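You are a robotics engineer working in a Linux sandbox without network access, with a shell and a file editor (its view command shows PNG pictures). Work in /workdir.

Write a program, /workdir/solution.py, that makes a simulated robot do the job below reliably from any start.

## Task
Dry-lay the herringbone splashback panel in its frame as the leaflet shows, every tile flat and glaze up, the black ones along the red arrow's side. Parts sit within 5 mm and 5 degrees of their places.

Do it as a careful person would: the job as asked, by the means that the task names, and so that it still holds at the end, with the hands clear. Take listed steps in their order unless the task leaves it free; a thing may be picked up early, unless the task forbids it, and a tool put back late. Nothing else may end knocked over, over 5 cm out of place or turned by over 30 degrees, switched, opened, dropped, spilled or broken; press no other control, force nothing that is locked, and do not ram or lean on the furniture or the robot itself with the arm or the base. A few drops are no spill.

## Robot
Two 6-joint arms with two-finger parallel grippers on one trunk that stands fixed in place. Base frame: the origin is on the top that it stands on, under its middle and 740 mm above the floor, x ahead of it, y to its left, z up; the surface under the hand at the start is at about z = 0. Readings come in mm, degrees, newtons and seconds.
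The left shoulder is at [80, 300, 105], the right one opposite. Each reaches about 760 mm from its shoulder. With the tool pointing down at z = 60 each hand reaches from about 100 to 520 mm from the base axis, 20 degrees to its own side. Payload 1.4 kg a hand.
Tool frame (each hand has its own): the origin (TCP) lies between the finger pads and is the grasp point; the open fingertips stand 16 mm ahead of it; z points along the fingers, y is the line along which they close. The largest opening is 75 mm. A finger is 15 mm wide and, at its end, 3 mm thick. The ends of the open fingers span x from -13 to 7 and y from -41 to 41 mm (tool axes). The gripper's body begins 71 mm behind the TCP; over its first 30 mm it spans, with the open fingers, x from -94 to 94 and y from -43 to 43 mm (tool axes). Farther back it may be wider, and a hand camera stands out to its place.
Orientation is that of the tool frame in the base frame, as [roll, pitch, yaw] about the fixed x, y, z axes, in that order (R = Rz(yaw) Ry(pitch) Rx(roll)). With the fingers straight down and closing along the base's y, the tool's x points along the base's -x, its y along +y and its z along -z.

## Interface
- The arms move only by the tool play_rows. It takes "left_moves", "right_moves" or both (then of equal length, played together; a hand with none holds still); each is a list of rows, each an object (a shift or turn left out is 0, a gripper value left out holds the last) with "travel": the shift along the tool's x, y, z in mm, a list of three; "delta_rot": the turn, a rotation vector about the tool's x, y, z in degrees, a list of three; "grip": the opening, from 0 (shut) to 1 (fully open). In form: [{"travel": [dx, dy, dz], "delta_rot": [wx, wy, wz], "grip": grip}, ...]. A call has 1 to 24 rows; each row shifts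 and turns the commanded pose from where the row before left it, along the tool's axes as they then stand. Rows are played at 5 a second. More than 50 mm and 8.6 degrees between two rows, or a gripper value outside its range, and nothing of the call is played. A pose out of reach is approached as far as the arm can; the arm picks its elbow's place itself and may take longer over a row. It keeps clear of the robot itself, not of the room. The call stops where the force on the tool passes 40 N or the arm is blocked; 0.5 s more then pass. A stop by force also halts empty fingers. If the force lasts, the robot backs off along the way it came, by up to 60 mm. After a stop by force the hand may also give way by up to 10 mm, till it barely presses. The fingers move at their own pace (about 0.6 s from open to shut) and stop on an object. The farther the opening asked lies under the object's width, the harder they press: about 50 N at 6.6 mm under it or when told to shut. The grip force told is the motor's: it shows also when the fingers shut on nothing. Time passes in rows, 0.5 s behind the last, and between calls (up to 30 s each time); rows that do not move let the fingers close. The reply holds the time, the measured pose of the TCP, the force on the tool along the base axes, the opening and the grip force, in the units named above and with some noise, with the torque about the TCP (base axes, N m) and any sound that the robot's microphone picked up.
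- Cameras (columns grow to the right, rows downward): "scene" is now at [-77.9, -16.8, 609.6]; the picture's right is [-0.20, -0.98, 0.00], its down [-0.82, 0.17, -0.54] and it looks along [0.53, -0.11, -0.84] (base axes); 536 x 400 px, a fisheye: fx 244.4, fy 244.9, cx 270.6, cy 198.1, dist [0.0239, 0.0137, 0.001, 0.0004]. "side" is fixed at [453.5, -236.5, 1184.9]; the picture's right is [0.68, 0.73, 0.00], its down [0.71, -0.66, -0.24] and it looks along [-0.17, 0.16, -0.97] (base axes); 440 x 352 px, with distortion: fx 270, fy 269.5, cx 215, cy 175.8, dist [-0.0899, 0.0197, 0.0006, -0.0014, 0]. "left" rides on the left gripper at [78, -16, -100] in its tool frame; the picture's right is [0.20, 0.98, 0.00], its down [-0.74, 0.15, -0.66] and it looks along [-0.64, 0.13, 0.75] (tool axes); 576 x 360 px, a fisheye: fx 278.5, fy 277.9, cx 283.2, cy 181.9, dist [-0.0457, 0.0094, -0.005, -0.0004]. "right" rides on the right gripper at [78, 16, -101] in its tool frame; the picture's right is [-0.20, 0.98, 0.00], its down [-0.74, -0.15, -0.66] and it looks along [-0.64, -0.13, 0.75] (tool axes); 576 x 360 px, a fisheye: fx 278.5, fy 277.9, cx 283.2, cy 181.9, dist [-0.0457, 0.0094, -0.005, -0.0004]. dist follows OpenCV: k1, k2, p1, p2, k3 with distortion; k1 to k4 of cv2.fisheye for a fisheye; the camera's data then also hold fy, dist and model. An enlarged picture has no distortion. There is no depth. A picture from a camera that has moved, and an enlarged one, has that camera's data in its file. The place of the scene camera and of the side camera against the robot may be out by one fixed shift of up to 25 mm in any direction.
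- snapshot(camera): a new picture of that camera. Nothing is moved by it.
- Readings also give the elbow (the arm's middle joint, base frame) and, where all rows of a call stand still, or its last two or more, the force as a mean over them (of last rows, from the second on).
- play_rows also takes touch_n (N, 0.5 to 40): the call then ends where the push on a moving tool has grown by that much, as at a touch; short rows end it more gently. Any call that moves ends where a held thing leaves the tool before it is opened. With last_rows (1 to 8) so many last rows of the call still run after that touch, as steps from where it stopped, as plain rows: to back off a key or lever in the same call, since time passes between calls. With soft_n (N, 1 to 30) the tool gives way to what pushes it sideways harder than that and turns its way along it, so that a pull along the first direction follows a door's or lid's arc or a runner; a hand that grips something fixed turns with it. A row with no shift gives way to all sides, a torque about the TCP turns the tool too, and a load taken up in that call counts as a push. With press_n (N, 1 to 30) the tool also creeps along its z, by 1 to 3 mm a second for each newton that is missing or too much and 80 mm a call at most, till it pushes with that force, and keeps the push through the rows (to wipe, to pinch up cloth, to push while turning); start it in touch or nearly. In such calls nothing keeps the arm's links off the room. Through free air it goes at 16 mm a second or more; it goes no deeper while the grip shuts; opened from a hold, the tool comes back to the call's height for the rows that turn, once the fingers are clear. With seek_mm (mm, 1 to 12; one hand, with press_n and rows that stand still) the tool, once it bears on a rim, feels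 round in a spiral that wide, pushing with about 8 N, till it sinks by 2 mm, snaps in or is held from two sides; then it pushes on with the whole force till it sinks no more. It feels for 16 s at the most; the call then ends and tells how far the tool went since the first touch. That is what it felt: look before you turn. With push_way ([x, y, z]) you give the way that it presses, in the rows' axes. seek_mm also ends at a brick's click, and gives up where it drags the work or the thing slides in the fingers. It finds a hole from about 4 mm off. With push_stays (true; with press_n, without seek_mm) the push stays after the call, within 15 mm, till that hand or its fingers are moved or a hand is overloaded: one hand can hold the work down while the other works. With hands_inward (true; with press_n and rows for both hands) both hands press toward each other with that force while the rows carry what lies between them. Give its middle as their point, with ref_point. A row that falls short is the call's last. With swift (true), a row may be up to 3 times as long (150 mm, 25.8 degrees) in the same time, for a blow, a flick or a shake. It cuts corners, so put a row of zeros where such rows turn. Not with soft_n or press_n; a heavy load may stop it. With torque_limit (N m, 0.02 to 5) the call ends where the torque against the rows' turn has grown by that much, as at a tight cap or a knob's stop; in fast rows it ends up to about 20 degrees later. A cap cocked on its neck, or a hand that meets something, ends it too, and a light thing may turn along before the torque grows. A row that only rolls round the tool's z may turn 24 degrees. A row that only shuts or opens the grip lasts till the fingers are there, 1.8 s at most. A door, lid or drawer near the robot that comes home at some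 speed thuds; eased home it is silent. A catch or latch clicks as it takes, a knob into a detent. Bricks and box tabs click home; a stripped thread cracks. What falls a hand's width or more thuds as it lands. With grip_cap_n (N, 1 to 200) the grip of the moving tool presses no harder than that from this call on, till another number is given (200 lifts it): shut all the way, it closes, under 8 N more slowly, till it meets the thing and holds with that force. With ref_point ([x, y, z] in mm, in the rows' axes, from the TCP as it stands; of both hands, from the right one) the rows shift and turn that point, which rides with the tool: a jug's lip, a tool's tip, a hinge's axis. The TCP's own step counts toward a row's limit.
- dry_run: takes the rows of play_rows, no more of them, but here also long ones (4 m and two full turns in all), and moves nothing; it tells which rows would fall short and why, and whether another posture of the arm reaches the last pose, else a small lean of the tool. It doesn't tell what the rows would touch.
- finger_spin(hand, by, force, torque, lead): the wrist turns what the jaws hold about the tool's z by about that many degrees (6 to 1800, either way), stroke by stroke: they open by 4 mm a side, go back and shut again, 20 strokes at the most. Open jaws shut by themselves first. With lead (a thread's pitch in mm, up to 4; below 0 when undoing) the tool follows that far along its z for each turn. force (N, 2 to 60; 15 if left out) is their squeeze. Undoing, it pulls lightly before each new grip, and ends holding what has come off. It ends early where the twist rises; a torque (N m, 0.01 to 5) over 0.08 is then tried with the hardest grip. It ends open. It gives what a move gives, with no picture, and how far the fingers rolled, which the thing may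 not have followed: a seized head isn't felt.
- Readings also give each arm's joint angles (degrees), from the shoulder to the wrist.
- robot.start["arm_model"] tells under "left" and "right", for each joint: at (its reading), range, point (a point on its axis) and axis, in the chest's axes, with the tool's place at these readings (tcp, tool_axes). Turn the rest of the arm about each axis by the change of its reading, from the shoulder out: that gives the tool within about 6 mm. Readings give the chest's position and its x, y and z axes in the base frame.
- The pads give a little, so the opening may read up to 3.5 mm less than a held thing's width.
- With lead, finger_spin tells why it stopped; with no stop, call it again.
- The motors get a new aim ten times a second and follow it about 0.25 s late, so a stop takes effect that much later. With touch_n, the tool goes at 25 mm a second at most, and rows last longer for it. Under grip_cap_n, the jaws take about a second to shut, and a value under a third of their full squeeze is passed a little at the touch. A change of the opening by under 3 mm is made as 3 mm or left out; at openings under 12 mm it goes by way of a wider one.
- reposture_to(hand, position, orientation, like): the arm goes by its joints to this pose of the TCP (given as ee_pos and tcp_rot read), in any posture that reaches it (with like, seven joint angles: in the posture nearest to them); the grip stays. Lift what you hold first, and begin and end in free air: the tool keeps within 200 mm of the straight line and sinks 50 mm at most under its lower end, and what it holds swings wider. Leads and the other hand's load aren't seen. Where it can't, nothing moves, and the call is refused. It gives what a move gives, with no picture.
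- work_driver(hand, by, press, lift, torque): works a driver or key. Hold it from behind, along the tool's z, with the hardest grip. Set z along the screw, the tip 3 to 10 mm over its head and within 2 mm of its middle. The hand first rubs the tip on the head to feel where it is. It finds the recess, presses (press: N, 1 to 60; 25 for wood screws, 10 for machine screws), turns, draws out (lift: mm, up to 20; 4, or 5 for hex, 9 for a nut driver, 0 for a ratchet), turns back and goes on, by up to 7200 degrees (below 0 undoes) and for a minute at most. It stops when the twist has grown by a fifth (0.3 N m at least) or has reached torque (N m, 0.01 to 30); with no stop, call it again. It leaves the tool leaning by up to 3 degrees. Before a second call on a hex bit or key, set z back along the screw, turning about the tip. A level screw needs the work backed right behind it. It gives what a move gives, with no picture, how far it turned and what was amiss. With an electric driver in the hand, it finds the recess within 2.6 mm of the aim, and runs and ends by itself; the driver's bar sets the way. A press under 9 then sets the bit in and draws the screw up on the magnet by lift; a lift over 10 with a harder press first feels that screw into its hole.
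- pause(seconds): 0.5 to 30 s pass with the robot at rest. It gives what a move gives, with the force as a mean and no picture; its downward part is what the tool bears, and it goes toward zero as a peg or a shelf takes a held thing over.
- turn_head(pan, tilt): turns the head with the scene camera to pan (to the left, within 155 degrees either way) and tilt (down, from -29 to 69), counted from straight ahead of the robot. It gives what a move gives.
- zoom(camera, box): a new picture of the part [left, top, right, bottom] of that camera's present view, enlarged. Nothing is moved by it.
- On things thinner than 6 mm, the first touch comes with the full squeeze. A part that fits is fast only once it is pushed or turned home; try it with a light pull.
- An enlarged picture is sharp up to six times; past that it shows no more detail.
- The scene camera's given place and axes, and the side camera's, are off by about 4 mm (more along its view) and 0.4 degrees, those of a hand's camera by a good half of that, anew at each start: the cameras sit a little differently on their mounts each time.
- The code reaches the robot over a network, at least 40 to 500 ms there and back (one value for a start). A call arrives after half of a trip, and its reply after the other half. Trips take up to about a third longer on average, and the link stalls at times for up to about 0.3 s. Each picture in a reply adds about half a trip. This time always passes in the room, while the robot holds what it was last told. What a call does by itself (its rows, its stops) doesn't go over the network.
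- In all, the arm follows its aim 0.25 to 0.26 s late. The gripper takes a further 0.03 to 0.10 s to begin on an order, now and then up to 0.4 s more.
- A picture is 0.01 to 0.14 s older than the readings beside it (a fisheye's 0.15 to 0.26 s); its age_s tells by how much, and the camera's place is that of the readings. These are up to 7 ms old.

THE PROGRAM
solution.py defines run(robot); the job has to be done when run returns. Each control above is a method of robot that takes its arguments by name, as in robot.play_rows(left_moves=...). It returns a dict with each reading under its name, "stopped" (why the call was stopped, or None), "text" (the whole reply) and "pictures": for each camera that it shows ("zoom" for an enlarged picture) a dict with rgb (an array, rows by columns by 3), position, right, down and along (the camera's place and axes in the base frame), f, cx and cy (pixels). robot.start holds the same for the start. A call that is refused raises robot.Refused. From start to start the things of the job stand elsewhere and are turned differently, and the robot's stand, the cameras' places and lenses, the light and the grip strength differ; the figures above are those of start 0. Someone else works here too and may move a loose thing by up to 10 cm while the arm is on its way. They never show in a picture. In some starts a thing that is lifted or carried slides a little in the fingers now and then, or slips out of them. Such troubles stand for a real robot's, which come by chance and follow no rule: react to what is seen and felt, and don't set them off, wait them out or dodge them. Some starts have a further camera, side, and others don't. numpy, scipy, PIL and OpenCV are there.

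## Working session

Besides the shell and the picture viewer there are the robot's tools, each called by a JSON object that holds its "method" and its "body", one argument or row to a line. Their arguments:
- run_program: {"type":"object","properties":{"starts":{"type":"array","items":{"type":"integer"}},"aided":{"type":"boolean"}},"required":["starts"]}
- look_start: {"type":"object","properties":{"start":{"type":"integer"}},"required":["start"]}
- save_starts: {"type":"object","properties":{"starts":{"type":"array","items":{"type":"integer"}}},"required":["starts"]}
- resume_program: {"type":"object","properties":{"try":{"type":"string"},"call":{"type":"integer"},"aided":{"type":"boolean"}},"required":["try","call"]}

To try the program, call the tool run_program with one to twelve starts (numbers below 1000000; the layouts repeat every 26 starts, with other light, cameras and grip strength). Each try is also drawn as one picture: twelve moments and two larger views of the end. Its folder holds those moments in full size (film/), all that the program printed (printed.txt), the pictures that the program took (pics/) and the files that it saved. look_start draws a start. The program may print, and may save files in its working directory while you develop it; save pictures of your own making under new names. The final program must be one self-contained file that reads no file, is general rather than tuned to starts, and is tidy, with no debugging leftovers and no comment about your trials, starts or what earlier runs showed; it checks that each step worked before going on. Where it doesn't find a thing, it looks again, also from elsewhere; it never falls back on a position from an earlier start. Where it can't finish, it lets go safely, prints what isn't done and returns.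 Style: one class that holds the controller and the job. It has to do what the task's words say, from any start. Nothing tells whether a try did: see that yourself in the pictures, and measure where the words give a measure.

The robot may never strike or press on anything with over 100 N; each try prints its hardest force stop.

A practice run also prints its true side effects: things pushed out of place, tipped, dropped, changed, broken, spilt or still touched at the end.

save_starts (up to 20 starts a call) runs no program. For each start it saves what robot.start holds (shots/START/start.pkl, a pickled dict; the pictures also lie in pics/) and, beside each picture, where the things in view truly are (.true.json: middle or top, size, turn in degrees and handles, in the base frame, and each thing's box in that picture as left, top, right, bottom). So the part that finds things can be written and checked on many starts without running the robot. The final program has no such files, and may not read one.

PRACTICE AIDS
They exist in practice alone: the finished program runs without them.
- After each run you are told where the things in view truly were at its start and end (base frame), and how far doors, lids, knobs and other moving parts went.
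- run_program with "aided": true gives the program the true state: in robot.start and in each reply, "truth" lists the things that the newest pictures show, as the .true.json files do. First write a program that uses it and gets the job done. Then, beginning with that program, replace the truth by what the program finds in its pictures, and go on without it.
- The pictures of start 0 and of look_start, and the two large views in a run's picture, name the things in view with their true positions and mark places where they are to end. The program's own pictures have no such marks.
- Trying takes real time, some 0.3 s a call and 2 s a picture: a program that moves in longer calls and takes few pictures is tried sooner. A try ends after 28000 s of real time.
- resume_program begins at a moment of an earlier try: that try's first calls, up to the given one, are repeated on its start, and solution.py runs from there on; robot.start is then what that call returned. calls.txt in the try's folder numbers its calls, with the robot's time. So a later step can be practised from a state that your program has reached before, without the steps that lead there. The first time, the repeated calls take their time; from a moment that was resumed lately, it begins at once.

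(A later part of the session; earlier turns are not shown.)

```bash
cd /workdir && cat src/c_vision.py
```

```text
    # ---------------------------------------------------------------- pictures

    @staticmethod
    def camera_pose(picture):
        u, _, vt = np.linalg.svd(np.array([picture['right'], picture['down'], picture['along']], float).T)
        return make_pose(u @ vt, picture['position'])

    def zoom(self, camera, box):
        picture = self.robot.zoom(camera=camera, box=[float(edge) for edge in box])['pictures']['zoom']
        return Record(rgb=self.balanced(np.asarray(picture['rgb'], np.float32)), f=picture['f'], centre=np.array([picture['cx'], picture['cy']]),
                      pose=self.camera_pose(picture), covered=np.zeros(np.shape(picture['rgb'])[:2], np.uint8))

    @staticmethod
    def balanced(rgb):
        """Takes out a camera's brightness and colour cast, by giving the wood its usual colour."""
        sample = np.log(rgb[::4, ::4].reshape(-1, 3) + 1)
        warm, cool = sample[:, 0] - sample[:, 1], sample[:, 2] - sample[:, 1]
        wood = sample[(warm - cool > 0.48) & (warm > 0.13) & (warm < 0.45) & (sample[:, 1] > 4.2)]
        if len(wood) < 300:
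            return rgb
        gain = np.log(WOOD / WOOD[1]) - np.median(wood - wood[:, 1:2], 0) + math.log(WOOD[1]) - np.median(wood[:, 1])
        return rgb * np.float32(np.exp(gain))

    @staticmethod
    def pixels(view, points):
        local = transform(inverse(view.pose), points)
        return view.centre + view.f * local[..., :2] / np.maximum(local[..., 2:], 1.0)

    @staticmethod
    def in_sight(view, pixels):
        height, width = view.covered.shape
        x, y = np.clip(pixels[..., 0], 0, width - 1).astype(int), np.clip(pixels[..., 1], 0, height - 1).astype(int)
        return (x > 2) & (y > 2) & (x < width - 3) & (y < height - 3) & (view.covered[y, x] == 0)

    def cover(self, view, points):
        """Marks the part of the picture that this convex piece of the robot takes up."""
        hull = cv2.convexHull(np.clip(self.pixels(view, points), -5000, 5000).round().astype(np.int32))
        cv2.fillConvexPoly(view.covered, hull, 1)
        cv2.polylines(view.covered, [hull], True, 1, 5)

    def hand_view(self, arm, box=(100, 0, 476, 250)):
        view = self.zoom(arm.name, box)
        view.tool = self.true_pose(arm)
        view.pose = view.tool @ arm.lens
        for hull, side in itertools.product(FINGER_HULLS, (1, -1)):
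            self.cover(view, transform(view.tool, (hull + [0, arm.width / 2, 0]) * [1, side, 1]))
        self.cover(view, transform(view.tool, BODY_HULL))
        return view

    def box_round(self, camera, point, half):
        """A box in a fisheye's picture round this point, which is given in the camera's axes."""
        picture = self.robot.start['pictures'][camera]
        aside = math.hypot(*point[:2]) + 1e-6
        angle = math.atan2(aside, point[2])
        angle *= 1 + sum(k * angle ** (2 * i + 2) for i, k in enumerate(picture['dist']))
        height, width = np.shape(picture['rgb'])[:2]
        middle = np.array([picture['cx'], picture['cy']]) + picture['f'] * angle * point[:2] / aside
        middle = np.clip(middle, half, [width - half, height - half])
        return np.r_[middle - half, middle + half]

    def scene_view(self, point, half=95):
        """An enlarged picture from the scene camera round this point of the bench."""
        view = self.zoom('scene', self.box_round('scene', transform(inverse(self.scene_correction @ self.scene_pose), point), half))
        view.pose = self.scene_correction @ view.pose
        for arm in self.arms:
            chain = np.vstack([arm.base * [1, 1, 0], self.posture(arm, arm.reading).chain]) + arm.error[10:13]
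            for start, end in zip(chain, chain[1:]):
                self.cover(view, np.vstack([start + 30 * CUBE, end + 30 * CUBE]))
            hand = transform(self.true_pose(arm), HAND_BALLS[:, :3])[:, None] + 0.7 * HAND_BALLS[:, 3, None, None] * CUBE
            self.cover(view, np.vstack([*hand, chain[-1] + 30 * CUBE]))
        self.cover(view, np.vstack([MAST[0] + 30 * CUBE, MAST[1] + 8 * CUBE]))
        return view

    def find_fingertips(self, arm):
        """Where the hand's camera truly sits against the fingers, from the tips of the open fingers; None if unclear."""
        view = self.zoom(arm.name, self.box_round(arm.name, transform(inverse(arm.mount), TIP_CORNER * [1, 0, 1]), 125))
        view.pose = arm.mount
        # The fingers stay dark from picture to picture, while dark things behind them do not.
        arm.backdrop = np.maximum(arm.backdrop, cv2.GaussianBlur(view.rgb.max(-1), (0, 0), 0.8))
        normal_matrix, pull = np.zeros((3, 3)), np.zeros(3)
        rays = []
        for side in (1, -1):
            tip = (TIP_CORNER + [0, arm.width / 2, 0]) * [1, side, 1]
            x, y = self.pixels(view, tip).astype(int)
            window = arm.backdrop[y - 45:y + 70, x - 55:x + 56]
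            finger = behind = np.percentile(window[-20:], 12)
            for least in (1.45, 1):
                labels = cv2.connectedComponents(np.uint8(window < least * (finger + behind) / 2))[1]
                rows, columns = np.nonzero(labels == np.bincount(labels[-8:].ravel(), minlength=2)[1:].argmax() + 1)
                if not len(rows) or rows.min() < 8:
                    return None
                column = columns[rows <= rows.min() + 3].mean()
                behind = np.median(window[rows.min() - 8:rows.min() - 3, int(column)])
            found = np.array([x - 55 + column, y - 45.5 + rows.min()])
            ray = arm.mount[:3, :3] @ np.r_[(found - view.centre) / view.f, 1]
            rays.append((np.eye(3) - np.outer(ray, ray) / (ray @ ray), tip))
            normal_matrix += rays[-1][0]
            pull += rays[-1][0] @ tip
        place = np.linalg.solve(normal_matrix, pull)
        fits = all(np.linalg.norm(across @ (tip - place)) < 0.7 for across, tip in rays)
        return place if fits and np.linalg.norm(place - arm.mount[:3, 3]) < 11 else None

    # ---------------------------------------------------------------- coarse search in a view from above

    def from_above(self, views, low, high, z):
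        """Colour classes on a level plane, in cells of 2 mm from its corner low to its corner high."""
        x, y = np.meshgrid(np.arange(low[0], high[0], 2.0), np.arange(low[1], high[1], 2.0), indexing='ij')
        points = np.stack([x, y, np.full_like(x, z)], -1)
        rgb, rank = np.zeros(points.shape, np.float32), np.zeros(x.shape)
        for view in views:
            pixels = self.pixels(view, points)
            own_rank = self.in_sight(view, pixels) / (1 + np.abs(pixels - len(view.rgb) / 2).max(-1))
            better = own_rank > rank
            rgb[better] = cv2.remap(cv2.blur(view.rgb, (2, 2)), pixels.astype(np.float32) + 0.5, None, cv2.INTER_LINEAR)[better]
            rank[better] = own_rank[better]
        seen = rank > 0
        red, green, blue = (np.log(rgb + 8) - np.log(WOOD + 8)).transpose(2, 0, 1)
        warm, cool = red - green, blue - green
        thing = ramp(cool - warm, 0.18, 0.36) * seen
        classes = {'thing': thing, 'wood': seen - thing, 'red': ramp(warm, 0.25, 0.45) * seen,
                   'green': ramp(-warm - cool, 0.02, 0.16) * thing, 'blue': ramp(cool, 0.46, 0.58) * ramp(-warm, 0.35, 0.48) * thing}
        neutral = np.clip(thing - classes['green'] - classes['blue'], 0, 1)
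        classes.update(black=neutral * ramp(-green, 0.35, 0.8), white=neutral * ramp(green, -0.2, 0.3))
        smooth = cv2.GaussianBlur(np.dstack([green, 2 * warm, 2 * cool]).astype(np.float32), (0, 0), 0.7)
        step = cv2.morphologyEx(smooth, cv2.MORPH_GRADIENT, np.ones((3, 3), np.uint8)).max(-1)
        classes['edge'] = ramp(step, 0.08, 0.25) * cv2.erode(np.uint8(seen), np.ones((5, 5), np.uint8))
        return Record(low=np.asarray(low[:2], float), seen=seen, **{name: np.float32(values) for name, values in classes.items()})

    @staticmethod
    def stencil(size, yaw, inner, outer):
        """Weights for the band between two distances from a rectangle's outline (below zero: inside it)."""
        cells = np.arange(-(half := int(math.hypot(*np.add(size, 2 * max(outer, 0))) / 4) + 1), half + 1) * 2.0
        c, s = math.cos(math.radians(yaw)), math.sin(math.radians(yaw))
        distance = np.maximum(np.abs(c * cells[:, None] + s * cells) - size[0] / 2, np.abs(c * cells - s * cells[:, None]) - size[1] / 2)
        weights = (ramp(distance, inner - 1, inner + 1) * ramp(-distance, -outer - 1, 1 - outer)).astype(np.float32)
        return weights / weights.sum()

    def match(self, plan, size, yaws, inside, around, inside_band=(-99, -2), around_band=(5, 13), apart=24):
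        """Places (score, x, y, yaw), best first, where a rectangle of one class lies within a band of another."""
        best, best_yaw = np.full(inside.shape, -9, np.float32), np.zeros(inside.shape)
        for yaw in yaws:
            score = sum(cv2.filter2D(2 * values - plan.seen, -1, self.stencil(size, yaw, *band), borderType=cv2.BORDER_CONSTANT)
                        for values, band in ((inside, inside_band), (around, around_band))) / 2
            best_yaw[score > best] = yaw
            best = np.maximum(best, score)
        rows, columns = np.nonzero((best == cv2.dilate(best, np.ones((apart // 2 | 1,) * 2, np.uint8))) & (best > 0.1))
        return sorted(((best[i, j], *(plan.low + [2 * i, 2 * j]), best_yaw[i, j]) for i, j in zip(rows, columns)), reverse=True)

    def share(self, plan, values, pose, length, width):
        """The mean of a class over a rectangle."""
        along, across = np.meshgrid(np.linspace(-length / 2, length / 2, 25), np.linspace(-width / 2, width / 2, 13))
        cells = (transform(pose, np.stack([along, across, 0 * along], -1))[..., 1::-1] - plan.low[::-1]) / 2
        return float(cv2.remap(np.float32(values), np.float32(cells), None, cv2.INTER_LINEAR).mean())

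    def has_colour(self, plan, kind, pose):
        """Highlights may bleach much of a glaze, so a little of its colour tells."""
        shares = {name: self.share(plan, getattr(plan, name), pose, *np.subtract(TILE[kind][:2], 8)) for name in TILE}
        if kind == 'green':
            return shares['green'] > 0.15
        if kind == 'white':
            return shares['green'] <= 0.15 and shares['blue'] + shares['black'] < 0.2
        return shares['green'] < 0.3 and (shares['black'] + shares['blue'] > 0.15 if kind == 'black' else shares['blue'] + shares['white'] > 0.35)

    # ---------------------------------------------------------------- exact fit of outlines

    @staticmethod
    def outline(kind, eye):
        """Edges that an eye at this place in a thing's own axes sees: points, direction, outward normal, signal."""
        def silhouette(normal, out, top, radius):
            ahead, above = eye @ normal - out, eye[2] - top
            return normal * (out - radius + radius * above / math.hypot(ahead, above)) \
                + UP * (top - radius - radius * ahead / math.hypot(ahead, above))

        edges = []
        for axis, sign in itertools.product((0, 1), (1, -1)):
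            normal, direction = sign * np.eye(3)[axis], np.eye(3)[1 - axis]
            if kind == 'frame':
                inner, half = OPENING[axis], OPENING[1 - axis] - 4
                if eye @ normal < inner:
                    lines = [(normal * (inner + 0.5) + UP * BATTEN_TOP, half, -normal, 'batten'),
                             (normal * inner + UP * BOARD, half, -normal, 'wood')]
                else:
                    lines = [(normal * inner + UP * BATTEN_TOP, half, -normal, 'wood')]
                if eye @ normal < inner + BATTEN:
                    lines.append((normal * (inner + BATTEN) + UP * BATTEN_TOP, half + BATTEN, normal, 'batten'))
                else:
                    lines.append((normal * (inner + BATTEN) + UP * BOARD, half + BATTEN, normal, 'wood'))
            else:
                *halves, radius = GLAZE[kind]
                half = halves[1 - axis] - radius - 1.5
                beyond = eye @ normal - halves[axis]
                if beyond < 10:
                    lines = [(silhouette(normal, halves[axis], TILE[kind][2], radius), half, normal, kind)]
                elif kind == 'black':
                    # The lower its side is seen from, the farther up it mirrors the bench.
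                    lines = [(normal * halves[axis] + UP * (9.5 + 3.3 * ramp(beyond / eye[2], 0.3, 0.9)), half, normal, 'glaze')]
                else:
                    lines = [(normal * (halves[axis] - 0.2) + UP * (TILE[kind][2] - 0.3), half, normal, 'top')]
            for middle, half, outward, signal in lines:
                count = max(6, int(half / (3 if kind == 'frame' else 2)))
                edges.append((middle + np.linspace(-half, half, count)[:, None] * direction, direction, outward, signal))
        return edges

    @staticmethod
    def solids(kind):
        """A thing as boxes in its own axes: lower and upper corner."""
        if kind != 'frame':
            corner = np.array([*GLAZE[kind][:2], TILE[kind][2]])
            return [(corner * [-1, -1, 0], corner)]
        x, y = OPENING
        return [(np.array([x0, y0, 0]), np.array([x1, y1, BATTEN_TOP])) for x0, y0, x1, y1 in (
            (x, -y - BATTEN, x + BATTEN, y + BATTEN), (-x - BATTEN, -y - BATTEN, -x, y + BATTEN),
            (-x, y, x, y + BATTEN), (-x, -y - BATTEN, x, -y))]

    def find_edges(self, view, things, poses, reach):
        """Looks for the things' edges within this many mm of where these poses put them."""
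        eye, parts = view.pose[:3, 3], []
        for index, (thing, pose) in enumerate(zip(things, poses)):
            on_wood = thing.kind == 'black' and thing.spread is not HELD and thing.pose[2, 3] < 3
            for points, direction, outward, signal in self.outline(thing.kind, transform(inverse(pose), eye)):
                signal = 'glaze' if on_wood else signal
                parts.append([points, transform(pose, points)] + [np.repeat([value], len(points), 0) for value in (
                    pose[:3, :3] @ direction, pose[:3, :3] @ outward, signal, index, len(parts), int(direction[0]))])
        local, points, direction, outward, signal, owner, line, axis = (np.concatenate(column) for column in zip(*parts))
        pixels = self.pixels(view, points)
        along = self.pixels(view, points + direction) - pixels
        along /= np.linalg.norm(along, axis=1, keepdims=True) + 1e-9
        normal = along[:, ::-1] * [-1, 1]
        normal *= np.sign(((self.pixels(view, points + outward) - pixels) * normal).sum(1))[:, None]
        depth = (points - eye) @ view.pose[:3, 2]
        scale = np.hypot(view.f, ((pixels - view.centre) * normal).sum(1)) / np.maximum(depth, 1)
        shown = (depth > 20) & self.in_sight(view, pixels + 3 * normal) & self.in_sight(view, pixels - 3 * normal)
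        # Far off and at a grazing angle, the edges of the frame and the panel run into each other.
        crowded = np.array([thing.kind == 'frame' or thing.spread is LAID for thing in things])[owner]
        shown &= ~crowded | (np.linalg.norm(points - eye, axis=1) < np.maximum(190, 3 * (eye[2] - points[:, 2])))
        for index, (thing, pose) in enumerate(zip(things, poses)):
            start = transform(inverse(pose), points)
            ray = transform(inverse(pose), eye) - start + 1e-9
            for low, high in self.solids(thing.kind):
                near, far = np.sort([(low - 0.6 - start) / ray, (high + 0.6 - start) / ray], 0)
                shown &= (owner == index) | (np.maximum(near.max(1), 0) > far.min(1))
        total = np.bincount(owner, minlength=len(things))
        local, signal, owner, line, axis, pixels, along, normal, scale = (
            column[shown] for column in (local, signal, owner, line, axis, pixels, along, normal, scale))
        edges = Record(local=local, owner=owner, line=line, axis=axis, normal=normal, scale=scale, signal=signal, total=total,
                       pixels=pixels, found=np.zeros(len(owner), bool))
        if len(owner):
            offset, edges.found = self.find_steps(view, pixels, along, normal, signal, np.maximum(2.5, reach * scale))
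            edges.pixels = pixels + offset[:, None] * normal
        return edges

    @staticmethod
    def find_steps(view, pixels, along, normal, signal, reach):
        """The strongest fall of each point's colour signal along its normal: its offset, and whether it is clear."""
        pace = np.maximum(0.5, reach / 20)
        offsets = np.arange(-25, 26) * pace[:, None]
        colours = sum(cv2.remap(view.rgb, np.float32((pixels + k * along)[:, None] + offsets[..., None] * normal[:, None]),
                                None, cv2.INTER_LINEAR, borderMode=cv2.BORDER_REPLICATE) for k in range(-2, 3)) / 5
        red, green, blue = np.log(colours + 12).transpose(2, 0, 1)
        brightest = cv2.morphologyEx(np.maximum(np.maximum(red, green), blue), cv2.MORPH_OPEN, np.ones((1, 7), np.uint8))
        signals = {'green': 1.5 * (green - np.maximum(red, blue)), 'blue': blue - np.maximum(red, green),
                   'white': np.minimum(np.minimum(red, green), blue), 'black': -0.6 * brightest,
                   'top': blue, 'glaze': blue - red, 'wood': red - blue, 'batten': 2 * red}
        values = np.select([(signal == name)[:, None] for name in signals], list(signals.values()))
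        fall = np.zeros_like(values)
        fall[:, 5:-5] = (values[:, 2:-8] + values[:, 3:-7] - values[:, 7:-3] - values[:, 8:-2]) / 2
        nearness = np.exp(-0.5 * (offsets / reach[:, None]) ** 2) * (np.abs(offsets) <= reach[:, None])
        row, peak = np.arange(len(pixels)), np.clip((fall * nearness).argmax(1), 5, 45)
        window = colours[row[:, None], peak[:, None] + np.arange(-4, 5)]
        contrast = window[:, :1] - window[:, -1:]
        inside = np.clip(((window - window[:, -1:]) * contrast).sum(-1) / ((contrast ** 2).sum(-1) + 1e-3), 0, 1)
        return (offsets[row, peak] + (inside.sum(1) - 4.5) * pace,
                (fall[row, peak] > 0.1) & (np.abs(offsets[row, peak]) < reach - pace))

    def fit(self, view, pivot, covariance, things, reaches=(7, 4, 2.5, 1.5, 1.2), start=(0, 0)):
        """Moves the camera (about the pivot) and the things till their outlines lie on the picture's edges.

        Each thing has a kind, a pose and a spread (in its own axes, or a covariance); a held tile rides with the camera.
        """
        count = len(things) + 1
        axes = [np.kron(np.eye(2), thing.pose[:3, :3]) for thing in things]
        priors = [np.linalg.inv(covariance)] + [
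            a / thing.spread ** 2 @ a.T if thing.spread.ndim == 1 else np.linalg.inv(thing.spread) for a, thing in zip(axes, things)]
        changes = np.zeros((count, 6))
        changes[0, :2] = start
        seen_from = Record(**vars(view))
        rides = np.array([any(thing is arm.held for arm in self.arms) for thing in things])
        rounded = np.array([thing.kind == 'black' for thing in things])

        def arrange():
            correction = moved(pivot, changes[0]) @ inverse(pivot)
            seen_from.pose = correction @ view.pose
            return [(correction if held else np.eye(4)) @ moved(thing.pose, change)
                    for thing, change, held in zip(things, changes[1:], rides)]

        for reach in reaches:
            edges = self.find_edges(seen_from, things, arrange(), reach)
            rows = np.arange(len(edges.owner))[:, None]
            for _ in range(4):
                poses = np.array(arrange())
                origins = poses[edges.owner, :3, 3]
                points = np.einsum('nij,nj->ni', poses[edges.owner, :3, :3], edges.local) + origins
                miss = ((self.pixels(seen_from, points) - edges.pixels) * edges.normal).sum(1) / edges.scale
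                local = transform(inverse(seen_from.pose), points)
                slope = np.c_[edges.normal, -(edges.normal * local[:, :2]).sum(1) / local[:, 2]] @ seen_from.pose[:3, :3].T
                slope /= np.linalg.norm(slope, axis=1, keepdims=True)
                jacobian = np.zeros((len(miss), 6 * count))
                jacobian[:, :6] = -np.c_[slope, np.cross(points - pivot[:3, 3] - changes[0, :3], slope)] * ~rides[edges.owner, None]
                jacobian[rows, 6 * edges.owner[:, None] + np.arange(6, 12)] = np.c_[slope, np.cross(points - origins, slope)]
                noise = (0.3 + 0.3 / edges.scale) * np.where(rounded[edges.owner], 1.8, 1.0)
                weight = edges.found / noise ** 2 / (1 + (miss / np.maximum(0.8 * noise, reach / 4)) ** 2)
                # All points of one edge share a small error, and a thing may lie much farther off than expected.
                by_line = (np.unique(edges.line)[:, None] == edges.line) * weight
                shared = by_line / (by_line.sum(1) + 1e-9)[:, None]
                bias = shared @ noise / 2
                weighted = jacobian.T * weight - ((by_line @ jacobian).T * bias ** 2 / (1 + by_line.sum(1) * bias ** 2)) @ by_line
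                prior = block_diag(*(part / (1 + change @ part @ change / 12) for part, change in zip(priors, changes)))
                information = weighted @ jacobian + prior
                changes -= np.linalg.solve(information, weighted @ miss + prior @ changes.ravel()).reshape(-1, 6)
        edges.miss, edges.agrees = miss, edges.found & (np.abs(miss) < 1.6 * noise)
        shown, agreeing = (np.bincount(2 * edges.owner + edges.axis, weights, 2 * len(things)).reshape(-1, 2)
                           for weights in (None, edges.agrees))
        doubt = np.linalg.inv(information)
        return Record(change=changes[0], poses=arrange(), camera=seen_from.pose, covariance=doubt[:6, :6], edges=edges,
                      doubts=[doubt[i:i + 6, i:i + 6] for i in range(6, 6 * count, 6)],
                      agreeing=agreeing.sum(1), shown=shown.sum(1) / edges.total,
                      support=agreeing.sum(1) / np.maximum(shown.sum(1), 1), pinned=(agreeing / np.maximum(shown, 6)).min(1),
                      sides=[np.sum(np.bincount(edges.line, edges.agrees & (edges.owner == i)) >= 3) for i in range(len(things))])
```

```bash
cd /workdir && cat dev.py x2.py build.sh ed.py off.py t12.py; ls runs | tail -30
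```

```text
# ======================================================================= development wrapper
import pickle, traceback, time, os
np.set_printoptions(precision=1, suppress=True, linewidth=200)
LOG = open('log.txt', 'w')
FITS = open('fits.pkl', 'wb')
RESUME = None


class Proxy:
    def __init__(self, robot):
        self.r, self.n, self.time, self.truth, self.last = robot, 0, 0, [], None
        self.start, self.Refused = robot.start, robot.Refused

    def __getattr__(self, name):
        def call(**kw):
            self.n += 1
            reply = getattr(self.r, name)(**kw)
            self.time = reply.get('time', self.time)
            if reply.get('truth'):
                self.truth = reply['truth']
            if name == 'play_rows':
                self.last = reply
                odd = [k for k in reply if 'reach' in k or 'sound' in k or 'heard' in k]
                if reply['stopped'] or odd:
                    log('   !!', self.n, reply['stopped'], [(k[:24], str(reply[k])[:90]) for k in odd])
            return reply
        return call


def log(*a):
    print(*a, file=LOG, flush=True)


def overlay(view, res, k=1):
    im = np.ascontiguousarray(np.clip(view.rgb[:, :, ::-1], 0, 255).astype('u1'))
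    e = res.edges
    for u, f, a, m, n, sc in zip(e.pixels, e.found, e.agrees, e.miss, e.normal, e.scale):
        p = u + m * sc * n
        cv2.circle(im, tuple(int(x) for x in np.clip(p, -999, 9999) * 16), 17, (0, 255, 0) if a else (0, 0, 255) if f else (255, 0, 255), -1, cv2.LINE_AA, 4)
    return im


def P(pose):
    r = np.degrees(Rotation.from_matrix(pose[:3, :3] @ turn('z', -yaw_of(pose))[:3, :3]).as_rotvec())
    return f'({pose[0,3]:.1f},{pose[1,3]:.1f},{pose[2,3]:.1f}|{yaw_of(pose):.1f}' + (f' t{tilt_of(pose):.1f})' if 0.3 < tilt_of(pose) < 90 else ')')


def C(c):
    return f'[{c[0]:.1f} {c[1]:.1f} {c[2]:.1f}|{np.degrees(c[3]):.1f} {np.degrees(c[4]):.1f} {np.degrees(c[5]):.1f}]'


class Dev(Tiler):
    depth = 0

    def true_of(self, tile):
        best = None
        for t in self.robot.truth:
            if tile.kind in t['name']:
                d = math.dist(t['centre'][:2], tile.pose[:2, 3])
                if d < 45 and (best is None or d < best[0]):
                    best = d, t
        if best is None:
            return ''
        t = best[1]
        c = transform(tile.pose, [0, 0, TILE[tile.kind][2] / 2])
        return f" est-true {c - np.array(t['centre'])} {wrapped(yaw_of(tile.pose) - t['yaw'], 90):.1f}"

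    def look(self, arm, focus=None, *a, **k):
        before = None if focus is None else (self.true_pose(arm) @ arm.hold if focus is arm.held else focus.pose)
        r = super().look(arm, focus, *a, **k)
        n = self.robot.n
        cv2.imwrite(f'L{n:04d}.jpg', overlay(r.view, r), [1, 85])
        s = f'{"  " * self.depth}look {n} {arm.name[0]} tr={int(r.trusted)} d{C(r.change)} sd{np.sqrt(np.diag(r.covariance))[:3]} n={r.edges.agrees.sum()}/{len(r.edges.agrees)}'
        if focus is not None:
            s += f' foc={r.focus:.2f} {P(focus.pose)} moved{C(change_between(before, focus.pose))}' + self.true_of(focus)
            if focus.slot is not None:
                s += ' off' + C(change_between(self.frame.pose @ focus.slot.place, min(self.alike_poses(focus.kind, focus.pose), key=lambda p: abs(wrapped(yaw_of(p) - yaw_of(self.frame.pose @ focus.slot.place))))))
        log(s)
        return r

    def fit(self, view, pivot, covariance, things, *a, **k):
        light = Record(**{key: v for key, v in vars(view).items() if key not in ('rgb', 'covered')}, covered=np.packbits(view.covered))
        r = super().fit(view, pivot, covariance, things, *a, **k)
        if hasattr(view, 'tool') and len(things) > 1:
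            pickle.dump((self.robot.n, light, covariance, [Record(kind=t.kind, pose=t.pose, spread=t.spread, held=any(t is arm.held for arm in self.arms)) for t in things], a, r.camera, r.poses, self.robot.truth), FITS)
            FITS.flush()
        return r

    def settle(self, arm, goal, *a, **k):
        n = self.robot.n
        ok = super().settle(arm, goal, *a, **k)
        log(f'{"  " * self.depth}settle {n}+{self.robot.n - n} ok={int(ok)} miss{C(change_between(self.true_pose(arm), goal))} lead{change_between(arm.reading, arm.command)[:3]}')
        return ok

    def set_opening(self, arm, opening):
        super().set_opening(arm, opening)
        log(f'{"  " * self.depth}opening {opening:.1f} -> {arm.width}', P(self.true_pose(arm) @ arm.hold) if arm.held is not None else '')

    def work_on(self, slot):
        robot, self.robot = self.robot, None
        pickle.dump((dict(vars(self), park_swings=None), robot.start), open(f'S{robot.n:04d}.pkl', 'wb')) if SAVE else None
        self.robot = robot
        log(f'=== {self.robot.n} t={self.robot.time:.0f} {slot.name}')
        try:
            return super().work_on(slot)
        except RuntimeError as e:
            log('TROUBLE', self.robot.n, e)
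            raise


def traced(name, describe=None):
    def method(self, *a, **k):
        def d(x):
            if isinstance(x, np.ndarray):
                return P(x) if x.shape == (4, 4) else str(x)
            return getattr(x, 'name', None) or (x.kind + P(x.pose) if hasattr(x, 'kind') else str(x)[:12])
        log('  ' * self.depth + f'{name} {self.robot.n}', *map(d, a))
        self.depth += 1
        try:
            r = getattr(Tiler, name)(self, *a, **k)
        finally:
            self.depth -= 1
        if describe:
            log('  ' * self.depth + '->', describe(self, r))
        return r
    setattr(Dev, name, method)


for name in ('pick', 'put_down', 'drag', 'lay', 'calibrate', 'correct', 'nudge'):
    if hasattr(Tiler, name):
        traced(name)
traced('inspect', lambda s, r: sum(map(s.is_done, s.slots)))
traced('find_lost', lambda s, r: ' '.join(t.kind[:3] + P(t.pose) for t in s.tiles[-2:]))
traced('fallen_in', lambda s, r: None if r is None else P(r))
for name in ('survey', 'search'):
    traced(name, lambda s, r: f'frame {P(s.frame.pose)} {len(s.tiles)} ' + ' '.join(t.kind[:3] + P(t.pose) for t in s.tiles if t.slot is None))
SAVE = True


def job(t):
    t.finish()


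def run(robot):
    proxy = Proxy(robot)
    t0 = time.time()
    try:
        if RESUME:
            state, proxy.start = pickle.load(open('/workdir/runs/' + RESUME, 'rb'))
            proxy.n = int(RESUME[-8:-4])
            t = Dev.__new__(Dev)
            vars(t).update(state)
            t.robot = proxy
            for arm in t.arms:
                vars(arm).setdefault('lost', None)
                vars(arm).setdefault('backdrop', 0.0)
                if arm.lost is not None: arm.lost.spread = LOOSE
            t.park_swings = itertools.cycle((105, 35, 68))
            for slot in t.slots:
                slot.steps = 0
            for tile in t.tiles:
                tile.spread = next((s for s in (LOOSE, LAID, HELD, ASKEW, PERCHED) if s.shape == tile.spread.shape and np.allclose(s, tile.spread)), tile.spread)
            job(t)
        else:
            t = Dev(proxy)
            t.run()
    except Exception:
        traceback.print_exc()
        log(traceback.format_exc())
    print('calls', proxy.n, 'time', proxy.time, 'real', round(time.time() - t0), 'done', sum(map(t.is_done, t.slots)))
    log('frame', P(t.frame.pose))
Dev.finish=lambda t:job(t)
def job(t):
    t.survey()
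    for arm in t.arms:
        t.take_turn(arm)
        for sw in (-20,20,55):
            t.attempt('x',lambda:t.look_from(arm,t.about_base(arm,arm.side*sw,500,100,0,20)))
    for k in range(14):
        far=[x for x in t.tiles if not t.ways_to_take(x)]
        log('far',[(x.kind,P(x.pose)) for x in far])
        t0=time.time()
        plan=next((p for x in far if (p:=t.plan_drag(x)) is not None),None)
        if plan is None:break
        log('PLAN',round(time.time()-t0),plan.tile.kind,P(plan.tile.pose),'->',P(plan.goal),plan.cost,plan.pressing,plan.way,np.degrees(t.posture(plan.arm,plan.tile.pose@plan.tool).angles),180-tilt_of(plan.tool),t.true_of(plan.tile))
        def step():
            t.drag(plan.arm, plan.tile, plan.tool, plan.way, plan.pressing)
            log('predicted',P(plan.tile.pose))
            t.lose(plan.arm, plan.tile)
        t.attempt('drag',step)
        t.attempt('rec',t.recover)
#!/bin/sh
cd /workdir; cat src/*.py > core.py; if [ -n "$1" ]; then cat core.py "$@" > solution.py; else cp core.py solution.py; fi
def sub(f,a,b,n=1):
    f=f if '.' in f else [x for x in __import__('glob').glob('/workdir/src/'+f+'*.py')][0]
    s=open(f).read();assert s.count(a)>=1,(f,a);assert n==0 or s.count(a)==1,('many',f,a);open(f,'w').write(s.replace(a,b))
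def cut(f,a,b,new):
    """replace from the start of a up to the start of b"""
    f=f if '.' in f else [x for x in __import__('glob').glob('/workdir/src/'+f+'*.py')][0]
    s=open(f).read();i=s.index(a);j=s.index(b,i+1) if b else len(s);open(f,'w').write(s[:i]+new+s[j:])
"""offline access to saved fits"""
import pickle,numpy as np,cv2,importlib,math
import core
from core import *
from dbg import *
np.set_printoptions(precision=2,suppress=True,linewidth=200)
def fits(run):
    out={}
    with open(f'runs/{run}/fits.pkl','rb') as f:
        while True:
            try:r=pickle.load(f)
            except Exception:break
            out.setdefault(r[0],[]).append(r)
    return out
def load(run,rec,first=0):
    n,light,cov,things,a,camera,poses,truth=rec
    v=Record(**vars(light));im=cv2.imread(picof('runs/'+run,n-first))[:,:,::-1]
    v.rgb=Tiler.balanced(im.astype('f4'));v.covered=np.unpackbits(light.covered).reshape(im.shape[:2])
    t=Tiler.__new__(Tiler);t.arms=[Record(held=next((x for x in things if x.held),None))]
    return t,v,cov,things,camera,poses,truth
import pickle,numpy as np
from core import *
from reach import truth
for s in range(26):
    start=pickle.load(open(f'shots/{s}/start.pkl','rb'));t=Tiler(Record(start=start))
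    out=[]
    for m in truth(s):
        k=[k for k in TILE if k in m['name']]
        if not k:continue
        k=k[0];pose=flat(*m['centre'][:2],m['yaw'])
        w=t.ways(k,[(0,p) for p in t.alike_poses(k,pose)])
        arm=min(t.arms,key=lambda a:math.dist(a.base[:2],pose[:2,3]));d=pose[:2,3]-arm.base[:2]
        rel=wrapped(m['yaw']-math.degrees(math.atan2(d[1],d[0])),90 if k=='blue' else 180)
        if not w: out.append(f'{k[:3]}:r{np.linalg.norm(d):.0f}/{abs(rel):.0f}')
        elif min(abs(l) for _,l in w)>=30: out.append(f'({k[:3]}{min(abs(l) for _,l in w)})')
    print(s,*out)
007_start18
008_start24
009_start18
010_start18
011_start18
012_start18
013_start10
013_start13
013_start22
013_start24
013_start3
013_start6
014_start18
015_start18
016_start18
017_start18
018_start18
019_start18
020_start1
020_start2
020_start3
020_start4
021_start1
022_start1
023_start1
024_start24
024_start25
025_start12
025_start24
025_start25
```

```bash
cd /workdir && python3 t12.py; cut -c1-230 runs/025_start24/log.txt | sed -n 1,200p | grep -v '^ *settle' | head -90
```

```text
0 whi:r506/84 whi:r564/62
1 (blu30) gre:r577/83 (blu30)
2 (gre30)
3 bla:r580/81 (blu30)
4 (whi30)
5 (gre38)
6 (blu38) (blu30) (blu30)
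7 (whi30) (gre38)
8 (blu38)
9 (blu30) (blu30)
10 (bla30) (blu30) (whi30)
11 (blu38)
12 (blu30) whi:r589/75 gre:r607/36
13 (bla30)
14
15 (whi38) (blu30)
16 (bla30) whi:r576/52 gre:r583/84 (blu38)
17 (blu30) (blu38)
18 (bla38) (blu30)
19 (bla30)
20 gre:r596/54
21 (whi30)
22 (blu30) gre:r580/76 (blu30) (blu30)
23 blu:r617/39
24 bla:r681/76 gre:r558/67 gre:r588/90 blu:r690/23 (blu30)
25 (blu30) whi:r642/88
survey 2
-> frame (330.8,224.2,-0.0|-45.2) 14 blu(326.6,-168.8,-0.0|28.3) blu(351.2,-4.6,0.0|55.5) gre(552.4,184.9,0.0|38.1) whi(186.8,19.4,0.0|18.7) gre(509.1,377.8,-0.0|147.7) gre(523.2,514.8,0.0|148.9) whi(195.7,-224.1,-0.0|127.3) whi(2
calibrate 11 left
  look 17 l tr=1 d[-6.1 -7.5 -2.7|0.4 1.1 4.5] sd[0.7 0.5 0.6] n=276/295
  look 19 l tr=1 d[0.6 -0.4 4.1|0.0 -0.2 0.3] sd[0.6 0.3 0.8] n=360/378
look 21 l tr=1 d[1.0 0.3 0.2|-0.9 0.1 -0.1] sd[0.5 0.9 0.6] n=252/252
look 23 l tr=1 d[3.0 1.1 0.4|-0.9 -0.4 -0.0] sd[1.9 1.8 0.5] n=226/226
look 25 l tr=0 d[0.0 0.0 0.0|0.0 0.0 0.0] sd[3.8 3.5 1.7] n=0/0
calibrate 26 right
  look 31 r tr=1 d[3.7 -13.1 -2.0|-1.8 0.2 0.6] sd[0.4 0.3 0.4] n=324/360
  look 33 r tr=1 d[-1.0 1.3 1.2|0.1 -0.1 0.2] sd[1.6 1.3 0.4] n=264/264
far [('green', '(604.8,405.3,0.0|125.1)'), ('blue', '(744.2,364.6,0.0|73.3)'), ('black', '(656.1,617.4,-0.0|105.5)'), ('green', '(463.5,717.2,0.0|135.4)')]
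PLAN 3 green (604.8,405.3,0.0|125.1) -> (599.2,401.2,0.0|138.3) 196.9091345641687 False [ 5.1 14.1  0. ] [10.6 54.5 54.1 47.4 -1.6 86.3] 24.0  est-true [ -1.2 -10.7   0. ] 0.1
drag 33 left green(604.8,405.3,0.0|125.1) (30.6,-42.4,17.1|159.5) [ 5.1 14.1  0. ] False
  look 37 l tr=1 d[-0.9 -0.3 -1.0|-0.5 0.3 0.2] sd[1.2 1.3 0.6] n=215/221 foc=1.00 (605.2,406.0,-0.0|125.1) moved[0.4 0.7 -0.0|0.0 0.0 0.1] est-true [ -0.8 -10.   -0. ] 0.1
predicted (597.8,396.4,-0.0|138.6)
find_lost 50 left
  look 52 l tr=1 d[0.8 -0.2 0.3|-0.4 -0.1 -0.1] sd[1.7 1.6 0.5] n=179/179
  fallen_in 52 namespace(rg green(597.8,396.4,-0.0|138.6)
  -> (671.7,454.1,-0.4|125.1 t1.1)
  inspect 52 left green(671.7,454.1,-0.4|125.1 t1.1)
    look 53 l tr=1 d[0.1 0.1 0.0|-0.0 0.1 0.0] sd[1.3 1.3 0.4] n=225/225 foc=1.00 (671.8,454.0,-0.5|125.1 t1.1) moved[0.1 -0.1 -0.1|-0.0 0.1 0.0] est-true [ -1.3 -10.1  -0.5] 0.1
  -> 0
-> gre(463.5,717.2,0.0|135.4) gre(670.9,453.8,0.0|125.1)
far [('blue', '(743.9,365.4,0.0|72.7)'), ('black', '(655.6,617.6,-0.0|105.1)'), ('green', '(463.5,717.2,0.0|135.4)'), ('green', '(670.9,453.8,0.0|125.1)')]
PLAN 1 blue (743.9,365.4,0.0|72.7) -> (679.8,315.5,-0.0|24.8) 592.5971782028038 False [-84.6  30.8   0. ] [   9.5   72.3   35.3   23.8  -13.3 -101.4] 50.0  est-true [-2.1 -9.6  0. ] -0.3
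drag 53 left blue(743.9,365.4,0.0|72.7) (52.2,-5.2,12.8|44.2) [-84.6  30.8   0. ] False
  look 56 l tr=1 d[-1.8 1.4 -1.8|0.5 0.1 -0.1] sd[1.9 2.  0.6] n=73/73 foc=1.00 (745.1,363.5,0.0|73.0) moved[1.1 -1.8 0.0|-0.0 0.0 0.4] est-true [ -0.9 -11.5   0. ] 0.0
predicted (705.8,279.7,-0.0|91.2)
find_lost 75 left
  look 78 l tr=1 d[0.3 0.5 1.1|-0.2 0.1 -0.1] sd[1.6 1.6 0.6] n=152/152
-> gre(671.6,452.3,-0.0|124.3) blu(706.5,304.5,0.0|82.4)
far [('black', '(655.6,617.6,-0.0|105.1)'), ('green', '(463.5,717.2,0.0|135.4)'), ('green', '(671.6,452.3,-0.0|124.3)'), ('blue', '(706.5,304.5,0.0|82.4)')]
PLAN 2 black (655.6,617.6,-0.0|105.1) -> (662.6,568.7,-0.0|98.4) 605.079032037556 False [-50.   0.   0.] [33.1 67.9 44.3 17.8  0.7 90.6] 50.0  est-true [ -1.4 -10.4  -0. ] 0.1
drag 78 left black(655.6,617.6,-0.0|105.1) (104.1,5.9,12.8|-163.0) [-50.   0.   0.] False
  look 81 l tr=0 d[-0.5 -0.7 -0.1|-0.0 0.1 -0.1] sd[2.5 2.2 1.7] n=24/29 foc=0.00 (655.6,617.6,-0.0|105.1) moved[0.0 0.0 0.0|0.0 0.0 0.0] est-true [ -1.4 -10.4  -0. ] 0.1
find_lost 83 left
  look 88 l tr=1 d[-0.0 0.9 -0.7|-0.7 -0.3 -0.1] sd[2.  1.9 0.5] n=91/93
-> blu(706.5,304.5,0.0|82.4) bla(654.8,615.9,-0.0|105.0)
far [('green', '(464.8,714.9,0.0|136.1)'), ('green', '(671.6,452.3,-0.0|124.3)'), ('blue', '(706.5,304.5,0.0|82.4)'), ('black', '(654.8,615.9,-0.0|105.0)')]
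PLAN 3 green (464.8,714.9,0.0|136.1) -> (403.9,667.1,-0.0|-174.2) 194.0338978808066 False [30.8 84.6  0. ] [41.  55.3 57.6 33.2 -2.7 86. ] 34.00000000000003  est-true [ -0.2 -11.1   0. ] 0.1
drag 88 left green(464.8,714.9,0.0|136.1) (0.1,-38.9,15.8|179.7) [30.8 84.6  0. ] False
  look 91 l tr=1 d[1.2 -2.2 -1.9|-0.5 -0.3 0.1] sd[2.3 2.1 0.6] n=91/91 foc=1.00 (463.2,718.1,0.0|136.2) moved[-1.6 3.2 0.0|-0.0 -0.0 0.1] est-true [-1.8 -7.9  0. ] 0.2
predicted (412.3,659.3,0.0|-173.8)
find_lost 111 left
  look 113 l tr=1 d[0.3 0.3 0.2|-0.4 -0.0 0.0] sd[1.9 1.8 1.6] n=97/97
-> bla(654.8,615.9,-0.0|105.0) gre(390.1,673.4,-0.0|142.0)
far [('green', '(671.6,452.3,-0.0|124.3)'), ('blue', '(706.5,304.5,0.0|82.4)'), ('black', '(654.8,615.9,-0.0|105.0)'), ('green', '(390.1,673.4,-0.0|142.0)')]
PLAN 2 green (671.6,452.3,-0.0|124.3) -> (602.2,418.0,-0.0|174.0) 207.89131769000772 False [30.8 84.6  0. ] [ 20.3  66.6  41.   30.6   3.7 -85.9] 42.0  est-true [ -1.4 -11.7  -0. ] -0.7
drag 113 left green(671.6,452.3,-0.0|124.3) (3.6,-45.7,14.4|-19.5) [30.8 84.6  0. ] False
  look 116 l tr=1 d[-1.0 0.1 -0.1|-0.0 -0.0 0.0] sd[1.8 1.9 0.6] n=95/95 foc=1.00 (672.1,452.7,0.0|124.6) moved[0.5 0.4 0.0|0.0 0.0 0.3] est-true [ -0.9 -11.3   0. ] -0.4
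predicted (612.1,403.7,-0.0|168.1)
find_lost 132 left
  look 134 l tr=1 d[1.6 1.2 1.8|-0.1 0.0 0.2] sd[0.6 0.8 0.6] n=341/343
-> gre(390.1,673.4,-0.0|142.0) gre(608.5,426.4,-0.0|145.4)
far [('blue', '(706.5,304.5,0.0|82.4)'), ('black', '(654.8,615.9,-0.0|105.0)'), ('green', '(390.1,673.4,-0.0|142.0)')]
PLAN 3 blue (706.5,304.5,0.0|82.4) -> (676.8,308.5,0.0|82.4) 213.68098487258533 False [ 0. 30.  0.] [-4.8 69.6 40.8 19.6 -3.8 86.8] 50.0  est-true [ -3.5 -11.5   0. ] -0.6
drag 134 left blue(706.5,304.5,0.0|82.4) (-1.6,-54.1,12.8|-172.3) [ 0. 30.  0.] False
  look 137 l tr=1 d[-0.9 -1.2 -1.0|-0.0 0.2 0.1] sd[2.1 2.1 0.6] n=44/44 foc=1.00 (708.9,308.3,0.0|82.9) moved[2.4 3.8 0.0|-0.0 -0.0 0.4] est-true [-1.1 -7.7  0. ] -0.1
predicted (671.8,312.9,0.0|82.9)
find_lost 149 left
  look 152 l tr=1 d[0.4 -0.5 1.0|-0.1 0.1 -0.2] sd[0.3 0.4 0.4] n=381/382
-> gre(608.5,426.7,-0.0|145.2) blu(693.2,306.4,0.0|82.7)
far [('black', '(654.8,615.9,-0.0|105.0)'), ('green', '(390.1,673.4,-0.0|142.0)'), ('blue', '(693.2,306.4,0.0|82.7)')]
PLAN 1 black (654.8,615.9,-0.0|105.0) -> (663.9,528.5,-0.0|89.3) 601.8489454117947 False [-90.   0.   0.] [33.  67.3 45.5 17.2  0.7 90.6] 50.0  est-true [ -2.2 -12.1  -0. ] -0.0
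drag 152 left black(654.8,615.9,-0.0|105.0) (104.1,5.9,12.8|-162.9) [-90.   0.   0.] False
  look 155 l tr=0 d[-0.4 -0.9 0.0|-0.0 0.1 -0.2] sd[2.2 2.  1.5] n=24/29 foc=0.00 (654.8,615.9,-0.0|105.0) moved[0.0 0.0 0.0|0.0 0.0 0.0] est-true [ -2.2 -12.1  -0. ] -0.0
find_lost 157 left
  look 160 l tr=1 d[-0.5 0.1 0.2|-0.3 -0.1 -0.0] sd[1.9 1.8 1.3] n=47/47
-> blu(693.2,306.4,0.0|82.7) bla(655.4,615.3,-0.0|104.5)
far [('green', '(391.1,673.4,-0.0|142.1)'), ('blue', '(693.2,306.4,0.0|82.7)'), ('black', '(655.4,615.3,-0.0|104.5)')]
PLAN 3 green (391.1,673.4,-0.0|142.1) -> (380.4,664.1,-0.0|147.4) 156.34078689666333 False [ 5.1 14.1  0. ] [43.7 54.9 49.7 63.5 -1.  85.2] 12.000000000000028  est-true [ -0.9 -10.6  -0. ] 0.1
drag 160 left green(391.1,673.4,-0.0|142.1) (0.2,-37.2,18.2|176.6) [ 5.1 14.1  0. ] False
  look 163 l tr=1 d[0.7 -1.7 -1.2|-0.1 -0.3 -0.1] sd[2.  1.9 0.7] n=90/90 foc=1.00 (390.1,675.4,0.0|142.2) moved[-1.0 2.0 0.0|-0.0 -0.0 0.1] est-true [-1.9 -8.6  0. ] 0.2
predicted (376.4,660.8,0.0|149.9)
find_lost 177 left
  look 179 l tr=1 d[-0.1 0.6 -0.1|-0.4 0.4 -0.1] sd[1.8 1.7 1.5] n=90/90
-> bla(655.4,615.3,-0.0|104.5) gre(381.9,668.1,-0.0|141.3)
far [('blue', '(693.2,306.4,0.0|82.7)'), ('black', '(655.4,615.3,-0.0|104.5)'), ('green', '(381.9,668.1,-0.0|141.3)')]
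PLAN 3 blue (693.2,306.4,0.0|82.7) -> (679.6,309.4,0.0|91.4) 210.29020255116228 False [ 5.1 14.1  0. ] [-4.6 69.  36.3 32.8 -3.2 86.4] 42.00000000000003  est-true [ -3.8 -10.6   0. ] -0.3
drag 179 left blue(693.2,306.4,0.0|82.7) (-1.4,-44.7,14.4|-172.4) [ 5.1 14.1  0. ] False
  look 181 l tr=1 d[-1.3 -0.9 -0.6|0.1 0.2 0.0] sd[1.7 1.8 0.7] n=71/71 foc=1.00 (695.6,307.9,0.0|83.1) moved[2.4 1.5 0.0|-0.0 -0.0 0.4] est-true [-1.4 -9.1  0. ] 0.1
predicted (677.1,310.0,0.0|90.5)
find_lost 195 left
  look 198 l tr=1 d[0.9 -0.1 0.8|-0.0 0.1 -0.1] sd[0.3 0.4 0.4] n=377/378
-> gre(381.9,668.1,-0.0|141.3) blu(689.8,307.5,0.0|84.5)
far [('black', '(655.4,615.3,-0.0|104.5)'), ('green', '(381.9,668.1,-0.0|141.3)'), ('blue', '(689.8,307.5,0.0|84.5)')]
PLAN 2 black (655.4,615.3,-0.0|104.5) -> (663.8,527.9,0.0|88.8) 601.7551355002674 False [-90.   0.   0.] [32.9 67.7 44.7 17.6  0.8 90.6] 50.0  est-true [ -1.6 -12.7  -0. ] -0.5
drag 198 left black(655.4,615.3,-0.0|104.5) (104.3,5.9,12.8|-162.6) [-90.   0.   0.] False
  look 201 l tr=1 d[-0.2 -1.2 0.2|-0.0 0.0 -0.3] sd[2.2 2.  1.5] n=25/29 foc=0.86 (656.3,619.7,-0.0|105.0) moved[0.9 4.4 -0.0|-0.0 -0.0 0.5] est-true [-0.7 -8.3 -0. ] -0.0
```

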